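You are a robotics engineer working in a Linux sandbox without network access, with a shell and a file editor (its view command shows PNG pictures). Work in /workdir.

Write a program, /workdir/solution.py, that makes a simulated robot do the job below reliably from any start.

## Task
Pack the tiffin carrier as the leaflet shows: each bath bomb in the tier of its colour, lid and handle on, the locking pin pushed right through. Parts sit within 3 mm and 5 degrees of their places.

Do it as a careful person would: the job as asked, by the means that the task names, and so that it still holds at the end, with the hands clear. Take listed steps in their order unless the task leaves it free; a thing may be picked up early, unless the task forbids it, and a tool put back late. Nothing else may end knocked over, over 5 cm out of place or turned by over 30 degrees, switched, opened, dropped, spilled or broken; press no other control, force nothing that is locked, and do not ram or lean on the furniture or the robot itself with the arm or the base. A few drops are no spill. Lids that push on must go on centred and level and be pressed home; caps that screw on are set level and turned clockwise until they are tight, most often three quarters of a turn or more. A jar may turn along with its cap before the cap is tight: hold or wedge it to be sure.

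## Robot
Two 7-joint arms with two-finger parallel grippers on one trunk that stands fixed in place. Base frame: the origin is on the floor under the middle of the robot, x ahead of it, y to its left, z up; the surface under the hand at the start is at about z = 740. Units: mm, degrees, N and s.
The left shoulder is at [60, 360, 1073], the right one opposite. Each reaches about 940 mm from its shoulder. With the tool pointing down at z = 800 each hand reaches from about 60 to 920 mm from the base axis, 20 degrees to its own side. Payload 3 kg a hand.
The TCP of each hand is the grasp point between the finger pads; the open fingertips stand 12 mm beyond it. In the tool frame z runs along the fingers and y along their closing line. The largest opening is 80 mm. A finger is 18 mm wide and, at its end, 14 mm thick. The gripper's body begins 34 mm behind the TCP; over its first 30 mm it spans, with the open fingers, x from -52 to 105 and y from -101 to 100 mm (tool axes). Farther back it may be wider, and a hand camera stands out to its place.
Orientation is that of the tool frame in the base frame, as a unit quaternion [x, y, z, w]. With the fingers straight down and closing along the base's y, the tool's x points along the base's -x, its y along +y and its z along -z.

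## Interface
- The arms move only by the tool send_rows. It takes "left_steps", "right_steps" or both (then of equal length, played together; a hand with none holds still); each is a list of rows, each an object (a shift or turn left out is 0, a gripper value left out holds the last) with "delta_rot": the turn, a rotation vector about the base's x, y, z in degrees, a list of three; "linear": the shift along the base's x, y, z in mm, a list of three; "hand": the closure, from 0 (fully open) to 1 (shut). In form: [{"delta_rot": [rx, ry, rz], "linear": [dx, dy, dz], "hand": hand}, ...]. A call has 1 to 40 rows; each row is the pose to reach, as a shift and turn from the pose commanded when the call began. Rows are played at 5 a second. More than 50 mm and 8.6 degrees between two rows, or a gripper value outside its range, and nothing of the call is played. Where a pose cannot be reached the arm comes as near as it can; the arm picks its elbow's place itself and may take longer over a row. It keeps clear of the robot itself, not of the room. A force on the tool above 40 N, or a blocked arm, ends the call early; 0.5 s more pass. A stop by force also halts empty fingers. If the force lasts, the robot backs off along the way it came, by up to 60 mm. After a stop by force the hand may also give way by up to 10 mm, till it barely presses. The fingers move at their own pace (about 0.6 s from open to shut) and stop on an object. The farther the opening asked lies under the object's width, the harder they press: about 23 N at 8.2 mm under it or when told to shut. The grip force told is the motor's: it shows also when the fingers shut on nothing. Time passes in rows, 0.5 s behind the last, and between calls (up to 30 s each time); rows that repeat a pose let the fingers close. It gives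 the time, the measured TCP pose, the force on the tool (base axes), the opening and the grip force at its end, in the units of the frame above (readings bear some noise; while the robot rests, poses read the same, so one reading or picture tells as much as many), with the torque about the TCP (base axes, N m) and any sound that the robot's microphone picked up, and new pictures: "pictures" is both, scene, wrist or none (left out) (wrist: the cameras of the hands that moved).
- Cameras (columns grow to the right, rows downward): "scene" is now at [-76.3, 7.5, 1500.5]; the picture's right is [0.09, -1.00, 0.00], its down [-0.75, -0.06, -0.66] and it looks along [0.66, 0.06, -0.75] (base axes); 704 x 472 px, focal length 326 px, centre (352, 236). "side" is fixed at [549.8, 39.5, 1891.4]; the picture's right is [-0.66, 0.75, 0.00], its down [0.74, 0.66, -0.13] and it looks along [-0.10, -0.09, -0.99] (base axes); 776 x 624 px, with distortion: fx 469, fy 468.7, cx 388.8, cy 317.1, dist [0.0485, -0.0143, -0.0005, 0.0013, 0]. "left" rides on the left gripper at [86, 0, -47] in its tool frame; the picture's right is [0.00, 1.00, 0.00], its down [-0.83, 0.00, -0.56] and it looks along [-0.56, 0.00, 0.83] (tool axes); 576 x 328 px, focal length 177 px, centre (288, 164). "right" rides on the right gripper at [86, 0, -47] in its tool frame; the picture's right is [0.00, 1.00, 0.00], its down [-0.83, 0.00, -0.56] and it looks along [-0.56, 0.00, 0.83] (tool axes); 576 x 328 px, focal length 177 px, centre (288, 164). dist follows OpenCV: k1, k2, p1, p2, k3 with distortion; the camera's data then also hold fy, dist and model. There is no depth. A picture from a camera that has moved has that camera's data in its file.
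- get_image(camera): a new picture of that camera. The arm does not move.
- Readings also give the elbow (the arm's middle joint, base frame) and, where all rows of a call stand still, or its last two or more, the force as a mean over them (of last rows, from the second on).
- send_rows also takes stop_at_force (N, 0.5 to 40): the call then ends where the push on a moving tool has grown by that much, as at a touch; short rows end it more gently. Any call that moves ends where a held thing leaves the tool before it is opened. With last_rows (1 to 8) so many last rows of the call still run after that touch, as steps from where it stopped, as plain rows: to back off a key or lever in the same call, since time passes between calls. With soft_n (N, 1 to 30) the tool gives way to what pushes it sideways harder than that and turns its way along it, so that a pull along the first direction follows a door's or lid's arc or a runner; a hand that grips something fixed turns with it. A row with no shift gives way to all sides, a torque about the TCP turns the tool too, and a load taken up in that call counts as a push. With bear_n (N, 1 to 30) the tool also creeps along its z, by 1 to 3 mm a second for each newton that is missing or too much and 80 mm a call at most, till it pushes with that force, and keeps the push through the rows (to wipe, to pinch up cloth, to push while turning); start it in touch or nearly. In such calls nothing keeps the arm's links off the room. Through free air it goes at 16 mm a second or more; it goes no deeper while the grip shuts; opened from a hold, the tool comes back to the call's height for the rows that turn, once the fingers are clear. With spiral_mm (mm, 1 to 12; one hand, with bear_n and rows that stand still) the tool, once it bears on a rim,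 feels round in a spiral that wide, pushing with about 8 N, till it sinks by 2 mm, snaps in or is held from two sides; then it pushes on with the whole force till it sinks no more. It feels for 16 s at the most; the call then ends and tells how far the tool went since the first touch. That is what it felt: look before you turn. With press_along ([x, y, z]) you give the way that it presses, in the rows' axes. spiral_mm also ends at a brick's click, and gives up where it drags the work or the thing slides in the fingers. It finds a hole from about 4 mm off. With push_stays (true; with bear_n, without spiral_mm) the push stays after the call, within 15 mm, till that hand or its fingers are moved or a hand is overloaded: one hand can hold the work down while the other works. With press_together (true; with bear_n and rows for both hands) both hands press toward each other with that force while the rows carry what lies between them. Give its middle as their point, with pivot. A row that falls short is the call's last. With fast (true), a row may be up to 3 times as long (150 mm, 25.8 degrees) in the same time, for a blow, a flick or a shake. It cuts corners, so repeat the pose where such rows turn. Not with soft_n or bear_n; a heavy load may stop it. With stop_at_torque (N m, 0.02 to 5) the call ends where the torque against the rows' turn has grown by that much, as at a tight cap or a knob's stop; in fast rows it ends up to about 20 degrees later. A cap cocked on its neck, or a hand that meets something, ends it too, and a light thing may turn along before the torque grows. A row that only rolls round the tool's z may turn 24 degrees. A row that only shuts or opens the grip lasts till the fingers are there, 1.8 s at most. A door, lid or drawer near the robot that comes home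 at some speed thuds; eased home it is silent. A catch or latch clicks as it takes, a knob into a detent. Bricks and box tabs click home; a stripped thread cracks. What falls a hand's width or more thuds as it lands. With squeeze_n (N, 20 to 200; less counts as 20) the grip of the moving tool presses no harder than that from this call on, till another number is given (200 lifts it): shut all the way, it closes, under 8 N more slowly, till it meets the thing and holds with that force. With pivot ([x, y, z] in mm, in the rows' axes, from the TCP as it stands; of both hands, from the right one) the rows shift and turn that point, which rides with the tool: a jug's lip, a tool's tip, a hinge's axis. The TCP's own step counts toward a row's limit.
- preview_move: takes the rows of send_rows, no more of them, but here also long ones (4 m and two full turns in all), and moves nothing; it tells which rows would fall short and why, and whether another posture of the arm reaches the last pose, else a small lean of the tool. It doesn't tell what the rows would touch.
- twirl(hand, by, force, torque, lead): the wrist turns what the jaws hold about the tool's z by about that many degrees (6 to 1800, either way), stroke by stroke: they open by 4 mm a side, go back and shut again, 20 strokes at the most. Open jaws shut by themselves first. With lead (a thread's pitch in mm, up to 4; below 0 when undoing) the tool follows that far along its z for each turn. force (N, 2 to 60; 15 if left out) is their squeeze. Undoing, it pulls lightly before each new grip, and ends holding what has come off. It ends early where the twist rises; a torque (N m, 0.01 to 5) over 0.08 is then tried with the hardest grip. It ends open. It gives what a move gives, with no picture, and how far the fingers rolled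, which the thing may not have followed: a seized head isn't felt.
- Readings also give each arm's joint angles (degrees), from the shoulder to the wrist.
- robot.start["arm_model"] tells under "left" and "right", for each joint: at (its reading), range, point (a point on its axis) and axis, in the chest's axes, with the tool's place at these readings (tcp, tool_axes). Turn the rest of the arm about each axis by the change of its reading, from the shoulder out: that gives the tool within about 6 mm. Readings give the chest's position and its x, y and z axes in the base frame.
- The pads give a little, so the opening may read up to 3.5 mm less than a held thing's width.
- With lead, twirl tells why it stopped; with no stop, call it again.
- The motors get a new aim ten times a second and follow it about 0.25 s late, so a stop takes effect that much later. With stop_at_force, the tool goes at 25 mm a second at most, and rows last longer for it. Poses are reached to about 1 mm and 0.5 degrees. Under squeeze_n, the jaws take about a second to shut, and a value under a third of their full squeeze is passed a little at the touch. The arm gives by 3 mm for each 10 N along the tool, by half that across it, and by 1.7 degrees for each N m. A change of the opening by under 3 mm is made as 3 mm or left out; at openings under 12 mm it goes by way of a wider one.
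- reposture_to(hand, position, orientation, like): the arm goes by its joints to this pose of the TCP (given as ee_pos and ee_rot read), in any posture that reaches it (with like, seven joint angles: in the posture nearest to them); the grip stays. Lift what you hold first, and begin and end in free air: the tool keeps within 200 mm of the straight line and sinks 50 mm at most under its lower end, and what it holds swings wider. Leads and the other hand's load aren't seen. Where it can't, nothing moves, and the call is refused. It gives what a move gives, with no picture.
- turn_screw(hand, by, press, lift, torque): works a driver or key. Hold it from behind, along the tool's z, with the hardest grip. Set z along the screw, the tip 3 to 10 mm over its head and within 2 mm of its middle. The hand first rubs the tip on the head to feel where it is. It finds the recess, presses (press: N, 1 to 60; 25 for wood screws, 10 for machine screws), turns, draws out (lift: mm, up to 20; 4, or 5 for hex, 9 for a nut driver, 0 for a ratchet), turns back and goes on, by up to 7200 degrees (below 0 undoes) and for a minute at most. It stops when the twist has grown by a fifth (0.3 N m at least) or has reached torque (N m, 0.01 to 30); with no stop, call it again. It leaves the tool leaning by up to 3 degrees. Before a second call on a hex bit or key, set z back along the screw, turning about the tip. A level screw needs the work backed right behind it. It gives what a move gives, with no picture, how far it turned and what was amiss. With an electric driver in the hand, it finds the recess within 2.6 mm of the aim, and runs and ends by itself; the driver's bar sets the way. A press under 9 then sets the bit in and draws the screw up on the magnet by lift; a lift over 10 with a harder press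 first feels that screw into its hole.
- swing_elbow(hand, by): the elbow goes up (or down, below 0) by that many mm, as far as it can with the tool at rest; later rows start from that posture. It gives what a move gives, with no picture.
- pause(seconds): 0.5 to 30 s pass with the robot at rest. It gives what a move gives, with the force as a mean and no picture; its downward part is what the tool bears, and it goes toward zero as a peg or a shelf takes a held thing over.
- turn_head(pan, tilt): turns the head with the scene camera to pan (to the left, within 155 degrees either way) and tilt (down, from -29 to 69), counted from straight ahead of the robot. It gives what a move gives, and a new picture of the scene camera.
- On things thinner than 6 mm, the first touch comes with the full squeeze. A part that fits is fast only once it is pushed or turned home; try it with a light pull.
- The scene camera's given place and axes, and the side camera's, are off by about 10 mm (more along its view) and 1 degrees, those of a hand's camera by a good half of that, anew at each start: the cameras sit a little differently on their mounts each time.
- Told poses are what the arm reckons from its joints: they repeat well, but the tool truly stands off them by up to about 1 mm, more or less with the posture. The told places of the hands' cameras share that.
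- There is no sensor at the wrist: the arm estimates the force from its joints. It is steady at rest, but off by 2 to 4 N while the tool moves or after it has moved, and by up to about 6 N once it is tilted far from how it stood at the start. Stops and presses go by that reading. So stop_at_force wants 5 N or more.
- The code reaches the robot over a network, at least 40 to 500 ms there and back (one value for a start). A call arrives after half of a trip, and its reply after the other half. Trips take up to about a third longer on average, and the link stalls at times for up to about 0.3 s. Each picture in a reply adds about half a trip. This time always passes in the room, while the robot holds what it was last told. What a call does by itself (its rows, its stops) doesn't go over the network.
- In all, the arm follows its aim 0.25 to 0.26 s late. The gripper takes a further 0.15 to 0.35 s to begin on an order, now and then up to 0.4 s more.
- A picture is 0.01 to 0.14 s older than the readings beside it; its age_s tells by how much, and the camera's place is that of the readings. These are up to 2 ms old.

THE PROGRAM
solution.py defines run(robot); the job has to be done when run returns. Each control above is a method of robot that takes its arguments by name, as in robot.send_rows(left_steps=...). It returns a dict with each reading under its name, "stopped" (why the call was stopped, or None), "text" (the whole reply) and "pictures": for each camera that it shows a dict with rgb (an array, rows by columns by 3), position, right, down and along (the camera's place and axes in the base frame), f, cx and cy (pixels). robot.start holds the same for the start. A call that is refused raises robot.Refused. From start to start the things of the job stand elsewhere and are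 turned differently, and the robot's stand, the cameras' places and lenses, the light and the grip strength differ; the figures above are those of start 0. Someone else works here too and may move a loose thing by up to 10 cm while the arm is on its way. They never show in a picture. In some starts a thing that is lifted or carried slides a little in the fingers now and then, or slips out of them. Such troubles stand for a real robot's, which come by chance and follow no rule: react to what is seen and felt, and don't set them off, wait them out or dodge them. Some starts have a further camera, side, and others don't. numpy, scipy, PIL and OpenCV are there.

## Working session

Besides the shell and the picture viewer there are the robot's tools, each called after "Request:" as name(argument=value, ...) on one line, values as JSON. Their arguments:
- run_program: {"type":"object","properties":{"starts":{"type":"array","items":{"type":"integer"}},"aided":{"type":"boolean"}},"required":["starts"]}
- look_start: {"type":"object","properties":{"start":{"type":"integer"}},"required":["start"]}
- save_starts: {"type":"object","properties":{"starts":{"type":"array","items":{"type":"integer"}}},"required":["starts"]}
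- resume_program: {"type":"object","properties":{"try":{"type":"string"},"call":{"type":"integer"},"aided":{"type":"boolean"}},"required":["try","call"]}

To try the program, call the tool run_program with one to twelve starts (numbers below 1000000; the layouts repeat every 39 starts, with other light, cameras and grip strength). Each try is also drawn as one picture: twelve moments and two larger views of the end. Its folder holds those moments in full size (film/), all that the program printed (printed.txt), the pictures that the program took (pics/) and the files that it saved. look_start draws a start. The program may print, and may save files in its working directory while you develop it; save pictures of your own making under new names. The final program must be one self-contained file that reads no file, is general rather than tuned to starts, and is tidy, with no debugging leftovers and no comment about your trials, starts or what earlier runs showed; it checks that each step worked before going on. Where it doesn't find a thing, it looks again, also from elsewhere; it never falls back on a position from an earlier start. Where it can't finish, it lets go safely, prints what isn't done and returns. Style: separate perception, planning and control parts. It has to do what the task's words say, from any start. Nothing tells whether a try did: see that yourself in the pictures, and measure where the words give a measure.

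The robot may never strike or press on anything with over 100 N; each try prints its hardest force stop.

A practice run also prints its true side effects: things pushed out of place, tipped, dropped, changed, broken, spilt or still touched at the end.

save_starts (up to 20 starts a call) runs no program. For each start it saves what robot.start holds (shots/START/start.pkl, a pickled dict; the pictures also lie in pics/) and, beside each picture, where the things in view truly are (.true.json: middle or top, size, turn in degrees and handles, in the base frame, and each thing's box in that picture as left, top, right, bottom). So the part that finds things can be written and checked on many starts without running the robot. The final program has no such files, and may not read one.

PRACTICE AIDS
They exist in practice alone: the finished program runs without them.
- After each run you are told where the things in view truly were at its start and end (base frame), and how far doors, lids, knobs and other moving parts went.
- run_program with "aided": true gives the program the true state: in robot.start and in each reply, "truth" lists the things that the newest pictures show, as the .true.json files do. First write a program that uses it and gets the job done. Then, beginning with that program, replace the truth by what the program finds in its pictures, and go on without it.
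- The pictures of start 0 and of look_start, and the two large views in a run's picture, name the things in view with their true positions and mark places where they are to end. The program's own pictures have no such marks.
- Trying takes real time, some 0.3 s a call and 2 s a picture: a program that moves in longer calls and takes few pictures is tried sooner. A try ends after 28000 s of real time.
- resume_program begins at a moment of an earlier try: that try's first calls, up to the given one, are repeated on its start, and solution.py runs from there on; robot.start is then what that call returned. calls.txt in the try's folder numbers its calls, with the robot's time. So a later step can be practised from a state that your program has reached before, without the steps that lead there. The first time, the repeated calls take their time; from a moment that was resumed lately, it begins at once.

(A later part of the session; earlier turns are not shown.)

```bash
cd /workdir && cat src/g_job.py && cat src/f_control.py
```

```text
# ======================================================================================
# The job
# ======================================================================================

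GUARD = 8.0  # the force at which a move near other things ends
MOVED = 12.0  # a thing that is this far from where it was expected calls for a new plan
TIGHT = 4.0  # the same for a part in or on another
CAUGHT = 4.5  # a guided part that stays this far behind the hand has caught on something
EASE = 2.0  # how far the hand rises before it lets go of a tier
CLOSE = 230.0  # from farther off a picture doesn't tell whether a part sits right
DELIVERIES = 4  # after so many with one grasp, a part is laid down and taken anew
ATTEMPTS = 28  # for each step
STRETCH = 14  # after so many rows of a route the grip and the posture are checked
SAG = 12.0  # an elbow that has sunk this far is swung up again
TWISTED = 70.0  # an arm that has drifted this far from its planned posture is parked and set anew


class Packer:
    """Works through the steps, and decides each move from what was last seen and felt."""

    def __init__(self, robot):
        self.rig, self.scene = Rig(robot), Scene()
        self.planner, self.steps = Planner(self.rig, self.scene), leaflet_steps(self.scene)
        self.grasp = None  # by which the part in hand was taken
        self.failures = []  # the hands and grasps that were tried in vain since a part was last taken
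        self.deliveries = 0  # begun with that grasp
        self.attempts = Counter()
        self.astray = {}  # things that aren't where they were, each with the point around which to seek it
        self.fallen = set()  # things that have left a hand or a seat
        self.ways = {}  # for each part, the way on which it was last bound for the frame

    # ---- Moving about

    def go(self, hand, tool):
        """Takes the hand to a pose. Gives False if there is no free way."""
        rig, legs = self.rig, self.planner.route(hand, tool)
        if not legs:
            return False
        for stretch in (poses[first:first + STRETCH] for poses in legs for first in range(0, len(poses), STRETCH)):
            arrived, stopped = rig.follow(hand, stretch), rig.reading["stopped"]
            self.check_hold()
            if (sag := self.planner.twist(hand)[1]) > SAG:
                rig.raise_elbow(hand, sag)
            if not arrived:
                self.planner.kinematics[hand].doubtful.append(tool)
                raise Trouble(f"the {hand} arm didn't get there: {stopped or 'it fell short'}")
        rig.trim(hand, tool)
        return True

    def park(self, hand):
        """Takes the hand up and aside, where its arm has room to untwist."""
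        if (self.planner.parked(hand) or self.go(hand, parking(hand))) and self.planner.twist(hand)[0] > TWISTED / 2:
            self.rig.reposture(hand, self.planner.posture(hand, parking(hand)))

    def visit(self, hand, tool):
        """Like go, with the other arm out of the way, and if need be by way of the hand's parking place."""
        self.park(other(hand))
        if self.planner.twist(hand)[0] < TWISTED * (1.5 if self.scene.held() else 1) and self.go(hand, tool):
            return True
        self.park(hand)
        return self.go(hand, tool)

    def placed(self, thing):
        return thing.placed(self.rig.tools)

    def step_of(self, part):
        return next(step for step in self.steps if step.part is part)

    # ---- Looking

    def pictures(self, lookouts):
        """Yields a picture from each lookout that can be reached."""
        for hand, tool in lookouts:
            if self.visit(hand, tool):
                yield self.rig.view(hand)

    def survey(self):
        """Looks over the table with both hands, finds all things and learns how the cameras sit."""
        scene = self.scene
        for hand in HANDS:
            self.park(hand)
        views = list(self.pictures(self.planner.lookouts()))
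        plain = [part for part in (*scene.tiers, *scene.bombs, scene.lid) if scene.find(views, part, least=0.15)]
        scene.fit(views, plain, (6, 4, 2.5, 2), calibrate=True)
        for part in scene.parts:
            if not scene.find(views, part):
                self.astray[part] = self.placed(part)[:3, 3] if part.known else None
        scene.find(views, scene.rest)
        scene.find_leaflet(views)
        scene.find_near_edge(views)
        for hand in reversed(HANDS):
            views += self.pictures(self.planner.close_ups(hand))
        scene.fit(views, [part for part in scene.parts if part not in self.astray], (4, 2.5, 1.5), calibrate=True)

    def seek(self, part):
        """Looks for a part from one place after another, till the pictures agree on it."""
        around, views = self.astray[part], []
        for view in self.pictures(self.planner.lookouts(part, around)):
            views.append(view)
            if part in self.scene.bombs:  # it may lie in a tier that it has shoved aside, which has to be found first
                self.check_neighbours(view)
                if any(tier in self.astray for tier in self.scene.tiers):
                    return
            if self.scene.find_again(views, part, around if len(views) < 5 else None, self.ways.get(part)):
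                del self.astray[part]
                if part.parent is self.scene.frame:
                    self.inspect_filling(part, view.hand)
                return
        self.attempts[self.due().part] += ATTEMPTS // 4
        raise Trouble(f"the {part} is nowhere to be seen")

    def lose(self, thing, why="isn't where it was"):
        """Notes that a thing has to be sought on the table."""
        last = self.placed(thing)
        self.astray[thing] = np.r_[last[:2, 3], TABLE]
        if thing.parent is not None:
            self.fallen.add(thing)
            thing.parent, thing.pose = None, pose(self.astray[thing]) @ spin(Z, bearing(last[:, 0])) @ thing.stances[0]
        raise Trouble(f"the {thing} {why}")

    def check_hold(self):
        load = self.scene.held()
        if load and not self.rig.holds(load.parent, self.grasp.width):
            self.lose(load, "has left the fingers")

    def measure(self, views, thing):
        """Measures a thing. If it isn't where it was, it is sought close by; farther off, one picture isn't trusted."""
        scene, lowest = self.scene, thing.lineage[-2]
        if thing in self.fallen and thing.parent is None and not thing.perches:
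            scene.reconsider(views, thing)
        share, length = scene.track(views, thing)
        least = SEEN / 2 if thing.overturned else SEEN  # its rim lies in its own shade
        if share >= least or (length < LEAST_OUTLINE and thing.parent is not None):
            return
        last = lowest.pose
        found = scene.find(views[-1:], lowest, last[:3, 3], least=max(SEEN, share + 0.1))
        lowest.pose = min((lowest.pose @ twin for twin in lowest.twins), key=partial(offset, lowest, last))
        if norm((lowest.pose - last)[:3, 3]) > MOVED or (not found and share < FAINT):
            self.lose(lowest)

    def measure_load(self, views):
        """Measures the part in hand, which may have slid or turned. Gives False if it can't be made out."""
        part = self.scene.held()
        share, length = self.scene.track(views, part)
        return share >= SEEN or length < LEAST_OUTLINE or self.scene.find_in_hand(views, part) or share >= FAINT

    def check_neighbours(self, view):
        """Finds or notes the parts on the table that the picture doesn't show where they were."""
        for part in self.scene.parts:
            if part.known and part.parent is None and part not in self.astray:
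                share, length = self.scene.support([view], part, 3)
                if length > 40 and share < SEEN / 2:
                    self.astray[part] = self.placed(part)[:3, 3]

    def check_bomb(self, view, thing):
        """If the thing is a filled tier on the table, makes sure that the bath bomb is still inside."""
        for bomb in [bomb for bomb in self.scene.bombs if bomb.parent is thing and thing.parent is None]:
            if thing.overturned:  # it is taken to lie beneath, till a picture tells otherwise
                bomb.parent, bomb.pose = None, shift(*thing.pose[:2, 3], TABLE)
                self.fallen.add(bomb)
            elif not self.scene.find_in_tier(view, bomb, thing):
                self.lose(bomb, "isn't in its tier")

    # ---- Taking

    def approach(self, step, part, hand, grasp):
        """Brings the open fingers around a part, and corrects their way by sight."""
        rig, expected, views = self.rig, self.placed(part), []
        standoff = backed_off(expected @ grasp.tool)
        rig.grip(hand, grasp.opening)
        if not self.visit(hand, standoff):
            self.failures.append((hand, grasp))
            raise Trouble(f"there is no free way to the {part}")
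        for distance in (30, LAST_STRETCH if grasp.spread else 0):
            views.append(rig.view(hand))
            self.measure(views, part.parent or part)
            if len(views) == 1:
                self.check_neighbours(views[0])
                self.check_bomb(views[0], part.parent or part)
            if offset(part, self.placed(part), expected) > (TIGHT if part.parent else MOVED):
                raise Trouble(f"the {part} has moved")
            if not all(map(self.settled, itertools.takewhile(lambda earlier: earlier is not step, self.steps))):
                raise Trouble("an earlier step has come undone")
            if not rig.slide(hand, backed_off(self.placed(part) @ grasp.tool, distance), GUARD):
                self.failures.append((hand, grasp))
                rig.slide(hand, standoff)
                raise Trouble(f"the hand met something on its way to the {part}")
        if grasp.spread:
            rig.grip(hand, grasp.spread)
            rig.slide(hand, rig.aims[hand] @ shift(z=LAST_STRETCH), GUARD)

    def pick(self, step):
        rig, choice = self.rig, self.planner.taking(step, self.failures)
        if choice is None:
            self.lose(step.part.lineage[-2], "can't be taken as it seems to lie")
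        part, hand, grasp = choice
        self.approach(step, part, hand, grasp)
        rig.grip(hand, 0)
        if not rig.holds(hand, grasp.width):
            self.failures.append((hand, grasp))
            rig.grip(hand, min(grasp.opening, rig.openings[hand] + 12))  # any wider, they might jam in a tier
            rig.slide(hand, backed_off(rig.aims[hand]))
            raise Trouble(f"the fingers missed the {part}")
        on_target = part.parent is self.scene.frame
        shortfall = (inv(rig.tools[hand]) @ self.placed(part) @ grasp.tool)[2, 3]
        self.grasp, self.failures, self.deliveries, part.parent = grasp, [], 0, hand
        part.pose = part.gripped = shift(z=shortfall) @ inv(grasp.tool)
        if on_target:
            self.withdraw(self.step_of(part))
        else:
            rig.slide(hand, shift(z=LIFT) @ rig.aims[hand])
        self.check_hold()
        self.measure_load([rig.view(hand)])

    # ---- Placing

    def watch(self, step, way):
        """Posts the free hand where its camera makes out the held part, if there is such a place."""
        mate = other(step.part.parent)
        for post in itertools.islice(self.planner.watch_posts(step, way), 3):
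            if self.go(mate, post):
                view = self.rig.view(mate)
                self.check_hold()
                share, length = self.scene.support([view], step.part, 5)
                if share > SEEN and length > LEAST_OUTLINE:
                    return

    def compare(self, step, stroke=None):
        """Measures the held part and its target in the hand's picture, and in the other hand's if that is watching.

        After a guided stroke the target can't be far: the part may at most have dragged it along."""
        self.check_hold()
        part, hand = step.part, step.part.parent
        views = [self.rig.view(camera) for camera in (other(hand), hand) if not self.planner.parked(camera)]
        if step.target and stroke is None:
            self.measure(views, step.target)
        elif step.target:
            self.scene.track(views, step.target, stroke * (1, 1, 0))
        if step.target in self.scene.tiers:  # a bath bomb has no outline against its own tier
            return
        if not self.measure_load(views) and step.target:
            raise Trouble(f"the {part} can't be made out in the hand")
        if step.target and len(views) > 1:
            self.scene.fit(views, [step.target, part], (2.5, 1.5))
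            if self.scene.support(views[:1], part)[0] >= SEEN:
                part.gripped = part.pose

    def align(self, step, stop):
        """Brings the part, which is still free, to a stop of its way."""
        part, hand, rig = step.part, step.part.parent, self.rig
        for leeway in (1, 1, 1.2, 1.5, 2, 2):
            self.compare(step)
            goal = self.planner.goal(step, stop)
            miss = offset(part, self.placed(part), goal)
            if miss < step.tolerance * leeway:
                return
            rig.aims[hand] = rig.tools[hand]
            if miss > MOVED or not rig.slide(hand, goal @ inv(part.pose), GUARD):
                break
        raise Trouble(f"the {part} isn't over its place")

    def insert(self, step, way):
        """Takes the held part along its way to its seat."""
        part, hand, rig, goal = step.part, step.part.parent, self.rig, partial(self.planner.goal, step)
        self.align(step, way[0])
        for stop in way[1:step.free]:
            rig.slide(hand, goal(stop) @ inv(part.pose), GUARD)
            self.align(step, stop)
        start, tool = goal(way[step.free - 1])[:3, 3], rig.aims[hand]
        strokes = [goal(stop)[:3, 3] - start for stop in way[step.free:]]
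        forward = unit(strokes[-1])
        strokes[-1] += step.press * forward
        for stop, stroke, before in zip(way[step.free:], strokes, [0] + strokes):
            rig.slide(hand, pose(stroke) @ tool, GUARD)
            self.compare(step, stroke - before)
            if step.target and (goal(stop) - self.placed(part))[:3, 3] @ forward > CAUGHT:
                raise Trouble(f"the {part} is caught")

    def withdraw(self, step):
        """Draws the held part straight back out of its target."""
        hand = step.part.parent
        self.rig.slide(hand, pose(self.planner.way_out(step)) @ self.rig.aims[hand], 2 * GUARD)

    def let_go(self, step, seat):
        part, hand, rig = step.part, step.part.parent, self.rig
        if part in self.scene.tiers:  # the inner finger opens over the bath bomb, and must not brush it
            rig.slide(hand, shift(z=EASE) @ rig.aims[hand])
        rig.release(hand, self.grasp.release)
        tool = rig.aims[hand]
        if step.target in self.scene.tiers:  # there is so little room that the bomb or the tier may come along
            rig.slide(hand, backed_off(tool, 12))
            if rig.grip(hand, 40) > 44:
                rig.grip(hand, 0)
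                part.pose = part.gripped = inv(self.grasp.tool) @ shift(z=-step.drop)
                raise Trouble(f"the {part} stayed in the fingers")
        part.parent, part.pose = step.target, seat
        rig.slide(hand, backed_off(tool))

    def close_looks(self, hand, thing):
        """Yields pictures of a thing from close by: from where the hand is if that will do, then from other sides."""
        placed = self.placed(thing)
        if norm((self.rig.tools[hand] @ CAMERA - placed)[:3, 3]) < CLOSE:
            yield self.rig.view(hand)
        yield from self.pictures(self.planner.side_views(hand, placed))

    def inspect_stack(self, step, way, hand):
        """Looks whether a part that was let go sits on its seat in the frame, and else where it is."""
        part, scene, views, share = step.part, self.scene, [], 0
        for view in self.close_looks(hand, part):
            views.append(view)
            part.pose = way[-1]
            (self.measure if len(views) > 1 else scene.track)(views, scene.frame)
            share = scene.find_on_way(views, part, way, FAINT)
            if share and seated(step):
                part.pose = way[-1]
                return
        if share < SEEN:
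            self.lose(part)

    def inspect_filling(self, part, hand):
        """For a filled tier or its bath bomb: looks whether that lies in the tier's middle, and else where it is."""
        scene, views, spots = self.scene, [], []
        for bomb in [bomb for bomb in scene.bombs if part in bomb.lineage and bomb.parent in scene.tiers]:
            for view in self.close_looks(hand, bomb):
                views.append(view)
                (self.measure if len(views) > 1 else scene.track)(views, bomb.lineage[-2])
                if scene.find_in_tier(view, bomb, bomb.parent):
                    spots.append(bomb.pose[:3, 3])
                    bomb.pose = pose(np.mean(spots, 0))
                    if seated(self.step_of(bomb)):
                        return
            if not spots:
                self.lose(bomb, "isn't in its tier")

    def deliver(self, step):
        """Takes the held part to its seat, or else to a lay-by on the table; with no step, to any lay-by."""
        part, choice = self.scene.held(), self.planner.putting(step, self.grasp)
        aim, way = choice or self.planner.putting(None, self.grasp) or (None, None)
        hand = part.parent
        if aim and aim.target is self.scene.frame:
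            self.ways[part] = way
        if not (way and self.visit(hand, self.planner.goal(aim, way[0]) @ inv(part.pose))):
            raise Trouble(f"there is no way to put the {part} down")
        if aim.marks and (part is self.scene.pin or self.deliveries > 1):
            self.watch(aim, way)
        try:
            self.insert(aim, way)
        except Trouble:
            if self.scene.held():
                self.withdraw(aim)
            else:
                self.rig.slide(hand, backed_off(self.rig.aims[hand]))
            raise
        self.let_go(aim, shift(z=-aim.drop) @ (aim.ways[0] if part is self.scene.pin and not aim.target else way)[-1])
        if aim.target is None:
            self.measure([self.rig.view(hand)], part)
        elif aim.target is self.scene.frame:
            self.inspect_stack(aim, way, hand)
        self.inspect_filling(part, hand)

    # ---- The whole

    def settled(self, step):
        """Whether to leave a step be. A bath bomb that won't come to its tier's middle is left inside as it is."""
        part, target = step[:2]
        return seated(step) or (part in self.scene.bombs and part.parent is target and self.attempts[part] > ATTEMPTS / 2)

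    def due(self):
        return next((step for step in self.steps if not self.settled(step)), None)

    def advance(self, step):
        load = self.scene.held()
        sought = [thing for thing in self.astray if not load or thing is step.target]
        if sought:
            self.seek(min(sought, key=lambda thing: thing in self.scene.bombs))
        elif load:
            self.deliveries += 1
            self.deliver(step if load in (step.part, step.target) and self.deliveries <= DELIVERIES else None)
        else:
            self.pick(step)

    def work(self):
        self.survey()
        while (step := self.due()) and self.attempts[step.part] < ATTEMPTS:
            try:
                self.advance(step)
            except Trouble as trouble:
                print(f"Trying anew: {trouble}.")
            self.attempts[step.part] += 1

    def set_down(self):
        """As a last resort, lowers the held part till it touches something, and lets go of it."""
        part, rig = self.scene.held(), self.rig
        hand = part.parent
        rig.slide(hand, shift(z=TABLE - rig.tools[hand][2, 3]) @ rig.tools[hand], GUARD)
        part.parent, part.pose = None, self.placed(part)
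        rig.release(hand, self.grasp.release)
        rig.slide(hand, backed_off(rig.aims[hand]))

    def finish(self):
        """Puts away what is still held, and takes both hands clear."""
        for put_away in (partial(self.deliver, None), partial(self.deliver, None), self.set_down):
            with suppress(Trouble):
                if self.scene.held():
                    put_away()
        for hand in HANDS * 2:
            with suppress(Trouble):
                self.park(hand)


def run(robot):
    packer = Packer(robot)
    try:
        packer.work()
    except Exception as error:  # whatever the cause, nothing is to be left hanging in a hand
        print(f"Giving up: {error}.")
    packer.finish()
    for step in itertools.filterfalse(seated, packer.steps):
        print(f"Not done: the {step.part} isn't in its place.")
# ======================================================================================
# Control
# ======================================================================================

class Trouble(Exception):
    """A step didn't go as planned."""


class Rig:
    """The robot's arms, grippers and hand cameras."""

    def __init__(self, robot):
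        self.robot, self.reading, self.arm_model = robot, robot.start, robot.start["arm_model"]
        self.aims = self.tools  # the commanded poses, from which rows are counted
        self.eyes = {hand: Eye() for hand in HANDS}

    @property
    def tools(self):
        return {hand: pose(self.reading[f"{hand}_ee_pos"], Rotation.from_quat(self.reading[f"{hand}_ee_rot"]).as_matrix())
                for hand in HANDS}

    @property
    def openings(self):
        return {hand: self.reading[f"{hand}_grip_width"] for hand in HANDS}

    def joints(self, hand):
        return np.array(self.reading[f"{hand}_joint angles"])

    def miss(self, hand, target):
        """How far the tool is from a pose, in mm and in degrees."""
        return norm(difference(target, self.tools[hand]).reshape(2, 3), axis=1)

    def holds(self, hand, width):
        """Whether the fingers press on something of about that width."""
        return self.reading[f"{hand}_grasp_force"] > 3 and abs(self.openings[hand] - width) < np.clip(0.4 * width, 2.5, 8)

    def send(self, hand, rows, **options):
        try:
            self.reading = self.robot.send_rows(**{f"{hand}_steps": rows}, **options)
        except self.robot.Refused as refusal:
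            raise Trouble(f"a move was refused: {refusal}") from refusal
        if self.reading["stopped"]:
            self.aims[hand] = self.tools[hand]

    def view(self, hand):
        picture = self.robot.get_image(camera=hand)["pictures"][hand]
        return View(picture, self.eyes[hand], hand, self.tools, self.openings)

    def follow(self, hand, poses, **options):
        """Plays the poses. Gives False if the move was stopped or fell short."""
        steps = [difference(target, self.aims[hand]) for target in leg(self.aims[hand], poses[0]) + poses[1:] + poses[-1:]]
        self.send(hand, [{"linear": step[:3].tolist(), "delta_rot": step[3:].tolist()} for step in steps], **options)
        arrived = not self.reading["stopped"] and (self.miss(hand, poses[-1]) <= (8, 3)).all()
        self.aims[hand] = poses[-1] if arrived else self.tools[hand]
        return arrived

    def slide(self, hand, target, guard=None):
        """Goes straight to a pose; with a guard slowly, and no farther than to a touch of that force."""
        options = {} if guard is None else {"stop_at_force": guard}
        step = 20 if guard is None else max(5, self.miss(hand, target)[0] / 19)
        return self.follow(hand, leg(self.aims[hand], target, step), **options)

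    def trim(self, hand, target, tolerance=(0.8, 0.5)):
        """In free air, takes out what is left between the tool and a pose close by."""
        for _ in range(3):
            if (self.miss(hand, target) <= tolerance).all():
                break
            self.aims[hand] = self.tools[hand]
            self.slide(hand, target)

    def grip(self, hand, opening):
        """Drives the fingers to an opening, or against what is between them. Gives the opening reached."""
        self.send(hand, [{"hand": 1 - opening / 80}] * 7)
        return self.openings[hand]

    def release(self, hand, widening):
        """Opens the fingers by so much. If they stall, they are shut and opened anew."""
        width = self.openings[hand]
        for extra in (0, 0, 0.5, 1, 4):
            if self.grip(hand, width + widening + extra) > width + 0.65 * widening:
                return
            self.grip(hand, 0)
        raise Trouble(f"the {hand} hand doesn't open")

    def rearrange(self, control, hand, **arguments):
        """Changes the arm's posture by one of the robot's own controls, if it can."""
        with suppress(self.robot.Refused):
            self.reading = control(hand=hand, **arguments)
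            self.aims[hand] = self.tools[hand]

    def raise_elbow(self, hand, height):
        self.rearrange(self.robot.swing_elbow, hand, by=float(height))

    def reposture(self, hand, joints):
        """Brings the arm into the posture nearest to these joint angles, and the tool back to where it is."""
        tool = self.tools[hand]
        self.rearrange(self.robot.reposture_to, hand, position=tool[:3, 3].tolist(), like=joints.tolist(),
                       orientation=Rotation.from_matrix(tool[:3, :3]).as_quat().tolist())
```

```bash
cd /workdir && ls runs/074_start1005 && cat runs/074_start1005/printed.txt && tail -30 runs/074_start1005/calls.txt; ls dev; cat dev/tail.py; cat dev/x6.py
```

```text
calls.txt
film
film.png
pics
printed.txt
solution.py
Trying anew: the handle has left the fingers.
Trying anew: the handle can't be taken as it seems to lie.
Trying anew: the handle can't be taken as it seems to lie.
Trying anew: the handle can't be taken as it seems to lie.
Trying anew: the handle can't be taken as it seems to lie.
Trying anew: the handle can't be taken as it seems to lie.
Trying anew: the handle can't be taken as it seems to lie.
Trying anew: the handle can't be taken as it seems to lie.
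Trying anew: the handle can't be taken as it seems to lie.
Trying anew: the handle can't be taken as it seems to lie.
Trying anew: the handle can't be taken as it seems to lie.
Trying anew: the handle can't be taken as it seems to lie.
Trying anew: the handle can't be taken as it seems to lie.
Trying anew: the handle can't be taken as it seems to lie.
Not done: the handle isn't in its place.
Not done: the locking pin isn't in its place.
480 1060.5 s send_rows
481 1062.0 s send_rows
482 1063.2 s send_rows
483 1064.4 s send_rows
484 1065.6 s send_rows
485 1066.0 s get_image
486 1068.4 s send_rows
487 1068.7 s get_image
488 1072.7 s send_rows
489 1074.1 s send_rows
490 1078.2 s send_rows
491 1079.8 s send_rows
492 1081.0 s send_rows
493 1081.3 s get_image
494 1095.1 s send_rows
495 1096.5 s send_rows
496 1100.6 s send_rows
497 1102.2 s send_rows
498 1103.6 s swing_elbow
499 1103.9 s get_image
500 1106.3 s send_rows
501 1106.6 s get_image
502 1110.9 s send_rows
503 1112.1 s send_rows
504 1116.2 s send_rows
505 1117.6 s send_rows
506 1117.9 s get_image
507 1131.6 s send_rows
508 1133.0 s send_rows
509 1134.2 s send_rows
a.png
b.png
ba0.py
build.py
cal0.pkl
chroma.py
colstat.py
common.py
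crop.py
dimfit.py
e1.py
e2.py
e3.py
e4.py
e5.py
e6.py
e7.py
e8.py
ed.py
found0.pkl
found11.pkl
found16.pkl
found18.pkl
found19.pkl
found24.pkl
found27.pkl
found3.pkl
found34.pkl
found37.pkl
found4.pkl
found6.pkl
lg.sh
lib0.py
lib1.py
list.py
m0.png
m1.png
models_dev.py
mont.py
p0.txt
p1.txt
rv.py
show.py
t2.py
t_arm.py
t_bomb.py
t_bomb2.py
t_bomb3.py
t_bomb4.py
t_cal.py
t_cen.py
t_clear.py
t_edge.py
t_end.py
t_fall.py
t_far.py
t_find.py
t_fit.py
t_foreign.py
t_hand.py
t_lay.py
t_leaf.py
t_leaf2.py
t_leaf3.py
t_lean.py
t_lug.py
t_lug2.py
t_null.py
t_off.py
t_ov.py
t_over.py
t_over2.py
t_pin.py
t_pin2.py
t_pin3.py
t_plan.py
t_r2.py
t_r3.py
t_r4.py
t_reach.py
t_reach2.py
t_rel.py
t_route.py
t_slip.py
t_stick.py
t_survey.py
t_table.py
t_tip.py
t_w.py
t_w2.py
t_w3.py
t_w4.py
t_w5.py
t_why.py
t_why2.py
t_yaw.py
tail.py
x1.py
x2.py
x3.py
x4.py
x5.py
x6.py
x7.py
x8.py
x9.py


# ---------------- development instrumentation ----------------
import time as _time, traceback as _tb, pickle as _pk, base64 as _b64, functools as _ft
np.set_printoptions(suppress=True, linewidth=200, precision=1)
_LOG = open("log.txt", "w"); _N = {"calls": 0, "pics": 0}; _P = []; _VIEWS = []
def _log(*a): _print(f"[{_N['calls']}]", *a, file=_LOG, flush=True)
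class _Count:
    def __init__(s, r): s._r = r; s.start = r.start; s.Refused = r.Refused
    def __getattr__(s, n):
        f = getattr(s._r, n)
        def g(**k):
            _N["calls"] += 1; out = f(**k)
            if n == "get_image": _N["pics"] += 1
            if out.get("stopped"): _log("  STOPPED", n, out["stopped"][:90])
            if out.get("truth"): _N["truth"] = out["truth"]
            m = [l for l in out.get("text", "").splitlines() if "sound" in l.lower() or "heard" in l.lower()]
            if m: _log("  SOUND", m)
            return out
        return g
def _wrap(cls, name, before=None, after=None):
    f = getattr(cls, name)
    @_ft.wraps(f)
    def g(self, *a, **k):
        if before: before(self, *a, **k)
        t = _time.process_time(); r = f(self, *a, **k)
        if after: after(self, r, _time.process_time() - t, *a, **k)
        return r
    setattr(cls, name, g)
def _rel(t):
    p = _P[0]
    if t.parent in HANDS: return f"{t}@{t.parent} slip {difference(t.pose @ p.grasp.tool, np.eye(4))}"
    return f"{t}@{t.parent} {t.pose[:3,3]} yaw {bearing(t.pose[:,0]):.1f} tilt {angle_between(t.pose[:3,2],Z):.1f}"
def _state(p):
    return dict(things={t.name: (str(t.parent), t.pose) for t in p.scene.things}, eyes={h: (e.correction, e.table_hues) for h, e in p.rig.eyes.items()},
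                fallen=[t.name for t in p.fallen], astray={t.name: a for t, a in p.astray.items()}, grasp=p.grasp and tuple(p.grasp), model=p.rig.arm_model, edge=p.scene.near_edge, calls=_N["calls"], chest=(p.rig.reading["chest position"], p.rig.reading["chest axes"]))
def _save(p): _pk.dump(_state(p), open(f"state{_N['calls']}.pkl", "wb"))
def _restore(p, st):
    by = {t.name: t for t in p.scene.things}; by.update({"None": None, "left": "left", "right": "right"})
    for n, (par, po) in st["things"].items(): by[n].parent, by[n].pose, by[n].gripped = by[par], po, po
    for h, (c, hu) in st["eyes"].items(): p.rig.eyes[h].correction, p.rig.eyes[h].table_hues = c, hu
    p.fallen = {by[n] for n in st.get("fallen", ["pink tier"])}
    p.astray = {by[n]: a for n, a in st.get("astray", {}).items()}
    p.scene.near_edge = st.get("edge", 250)
    p.grasp = st["grasp"] and Grasp(*st["grasp"]); _N["calls"] = st["calls"]
def _truths():
    t = _N.get("truth") or []
    if isinstance(t, dict): t = t.get("things", list(t.values()))
    return {x["name"].replace("tiffin ", ""): x for x in t}
def _err(t):
    x = _truths().get(t.name)
    if not x or not t.known: return ""
    P = _P[0].placed(t); c = carry(P, (t.corners.min(0) + t.corners.max(0)) / 2)
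    return f" ERR {c - x['centre']}" + ("" if t.twins is ROUND else f" {wrap(bearing(P[:, 0]) - x['yaw'], 180):.1f}") + (f" T{x['tilt']}" if x["tilt"] else "")
_LAST = {}
def _view_after(s, v, t, hand):
    v.index = _N["pics"]; _VIEWS.append(dict(index=v.index, hand=hand, tools=dict(v.tools), openings=v.openings, calls=_N["calls"], before=_state(_P[0]), truth=_truths()))
    by = {x.name: x for x in _P[0].scene.things}
    for n, x in _truths().items():
        th = by.get(n); now = np.array([*x["centre"], x["yaw"], x["tilt"]])
        if th is None or th.holder is not None or th.parent is not None: _LAST.pop(n, None); continue
        if n in _LAST and (norm(now[:3] - _LAST[n][:3]) > 4 or abs(wrap(now[3] - _LAST[n][3])) > 4):
            _log("  TRUEMOVE", n, _LAST[n], "->", now, "tool", v.tools[hand][:3, 3]); _N.setdefault("moves", []).append(f"{_N['calls']}:{n}:{norm(now[:3] - _LAST[n][:3]):.0f}")
        _LAST[n] = now
def _measure_after(s, r, t, views, x):
    _log("    pic", [v.index for v in views], f"{_rel(x)} sup %.2f/%d" % s.scene.support(views, x) + _err(x))
    for v in views: _VIEWS[v.index - 1]["after"] = _state(s)
def _slide_after(s, r, t, hand, target, guard=None):
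    if guard: _log("    slide", r, "miss", difference(target, s.tools[hand]), "F", np.array(s.reading[hand + "_contact_force"]))
def _note(s, r, t, views, x, *a, **k): _VIEWS[(views[-1] if isinstance(views, list) else views).index - 1]["after"] = _state(_P[0])
_wrap(Rig, "view", after=_view_after)
_wrap(Rig, "slide", after=_slide_after)
_wrap(Rig, "grip", after=lambda s, r, t, h, o: _log("    grip", h, round(o, 1), "->", r, s.reading[h + "_grasp_force"]))
_wrap(Rig, "reposture", after=lambda s, r, t, h, j: _log("    reposture", h, s.joints(h)))
_wrap(Packer, "measure", after=_measure_after)
_wrap(Packer, "go", after=lambda s, r, t, h, tool: _log("  go" if r else "  NOROUTE", h, tool[:3, 3].round(), f"{t:.1f}s", s.rig.miss(h, tool), s.rig.joints(h).round().astype(int), "dq", np.abs(s.rig.joints(h) - s.planner.posture(h, tool)).max().round()))
_wrap(Packer, "advance", before=lambda s, st: (_save(s), _pk.dump(_VIEWS, open("views.pkl", "wb")), _log("ADVANCE", st.part, st.part.parent, list(s.astray))), after=lambda s, r, t, st: _log(f"  cpu {t:.0f}s", *([seated(st), _err(st.part)] if st.part.parent is st.target else [])))
_wrap(Packer, "align", before=lambda s, st, stop, *a: _log("  align", stop[:3, 3]), after=lambda s, r, t, st, stop, *a: _log("    left", difference(s.planner.goal(st, stop), s.placed(st.part))))
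_wrap(Packer, "compare", after=lambda s, r, t, st, drag=None: st.target and (np.ndim(drag) or st.part is s.scene.pin) and _log("    at", (inv(s.placed(st.target)) @ s.placed(st.part))[:3, 3], _err(st.target), *([_rel(st.part), _err(st.part)] if st.part is s.scene.pin else [])))
_wrap(Packer, "lose", before=lambda s, t, *a: _log("  LOSE", t, _truths().get(t.name)))
_wrap(Scene, "find_in_hand", after=lambda s, r, t, v, p: _log("    FIND_IN_HAND", p, r))
_wrap(Scene, "find", after=lambda s, r, t, v, x, *a, **k: _N.get("surveyed") and _log("    FIND", [w.index for w in v], x, r, _err(x)))
_wrap(Scene, "find_fallen", after=lambda s, r, t, v, x, *a, **k: _log("    FALLEN", [w.index for w in v], _rel(x), round(r, 2), _err(x), f"{t:.0f}s"))
_wrap(Scene, "find_in_tier", after=lambda s, r, t, v, x, tier: (_note(s, r, t, v, x), _log("    in_tier", v.index, tier, r, x.pose[:2, 3], _err(x))))
_wrap(Scene, "track", after=lambda s, r, t, v, x, *a: isinstance(x.parent, Thing) and (_note(s, r, t, v, x), _log("    track", [w.index for w in v], _rel(x), "sup %.2f/%d" % s.support(v, x), _err(x))))
_wrap(Packer, "survey", after=lambda s, r, t: (_N.update(surveyed=1), _log(f"survey {t:.0f}s", "edge", s.scene.near_edge, *[difference(e.correction, np.eye(4)) for e in s.rig.eyes.values()], *["\n   " + _rel(x) for x in s.scene.known()])))
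_init = Trouble.__init__
def _ti(s, *a): _init(s, *a); _log("  TROUBLE", *a); _N.setdefault("troubles", []).append(f"{_N['calls']}:{a[0].replace('the ','').replace('bath ','')[:44]}")
Trouble.__init__ = _ti
import builtins; _print = builtins.print
def print(*a): _log("  PRINT", *a) if not str(a[0]).startswith("Trying") else None
def run(robot):
    st = _pk.loads(_b64.b64decode(RESUME)) if RESUME else None
    r = _Count(robot)
    if st: r.start = dict(robot.start, arm_model=st["model"])
    if st and "left_ee_pos" not in r.start: r.start.update(robot.pause(seconds=0.5))
    p = Packer(r); _P.append(p)
    if st: _restore(p, st); p.survey = lambda: None; _N["surveyed"] = 1
    try:
        try: (experiment if "experiment" in globals() else Packer.work)(p)
        except Trouble: pass
        p.finish()
    except Exception: _log(_tb.format_exc()); _print("EXC", _tb.format_exc().splitlines()[-1][:150])
    _pk.dump(_VIEWS, open("views.pkl", "wb")); _save(p)
    _print("calls", _N["calls"], "pics", _N["pics"], "undone", [s.part for s in p.steps if not seated(s)][:3], "troubles", _N.get("troubles", [])[:8], "moves", _N.get("moves", [])[:5])
_wrap(Planner, "route", after=lambda s, r, t, h, e: r and _log("    route", h, s.rig.tools[h][:3, 3].round(), *[l[-1][:3, 3].round() for l in r], [len(l) for l in r], f"{t:.0f}s"))
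_wrap(Rig, "raise_elbow", after=lambda s, r, t, h, by: _log("    elbow", h, round(by), np.array(_P[0].planner.twist(h)), s.joints(h).round().astype(int)))
_wrap(Packer, "measure_load", after=lambda s, r, t, views: _measure_after(s, r, t, views, s.scene.held()))

def experiment(p):
    """Normal work, but loads are let slip at random, to practise the recovery."""
    rig, sc = p.rig, p.scene; rng = np.random.default_rng(int(abs(rig.reading["left_ee_pos"][0] * 1000 + rig.reading["right_ee_pos"][1] * 10) + rig.reading["pictures"]["scene"]["position"][0] * 10 + 9999) if rig.reading.get("pictures", {}).get("scene") else 1)
    follow = rig.follow; drops = _N.setdefault("drops", []); rate = globals().get("RATE", 0.012)
    def new_follow(hand, poses, **o):
        load = sc.held()
        if load and load.parent == hand and not o:
            for k, t in enumerate(poses):
                height = carry(t @ load.pose, load.corners)[:, 2].min() - TABLE
                if height > 45 and rng.random() < rate * (1.5 if load not in sc.tiers else 1):
                    steps = [difference(x, rig.aims[hand]) for x in leg(rig.aims[hand], poses[0]) + poses[1:k + 3]]
                    rows = [{"linear": s[:3].tolist(), "delta_rot": s[3:].tolist()} for s in steps]
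                    for r in rows[-3:]: r["hand"] = 1 - min(80, max(12, rig.openings[hand] + 6)) / 80
                    rig.send(hand, rows); rig.aims[hand] = rig.tools[hand]; rig.robot.pause(seconds=1.5); rig.grip(hand, 0); rig.view(hand)
                    T = _truths(); b = T.get(load.name.replace("tier", "bath bomb")) if load in sc.tiers and sc.members(load)[1:] else None
                    drops.append(f"{_N['calls']}:{load.name.split()[-1]} h{height:.0f} T{T.get(load.name, {}).get('tilt')}" + (f" b{b['tilt']}" if b else "")); _log("  INJECT", drops[-1])
                    return False
        return follow(hand, poses, **o)
    rig.follow = new_follow
    try: Packer.work(p)
    finally: _print("drops", drops); rig.follow = follow; _N["troubles"] = _N.get("troubles", [])[-3:]; _N["moves"] = []
```

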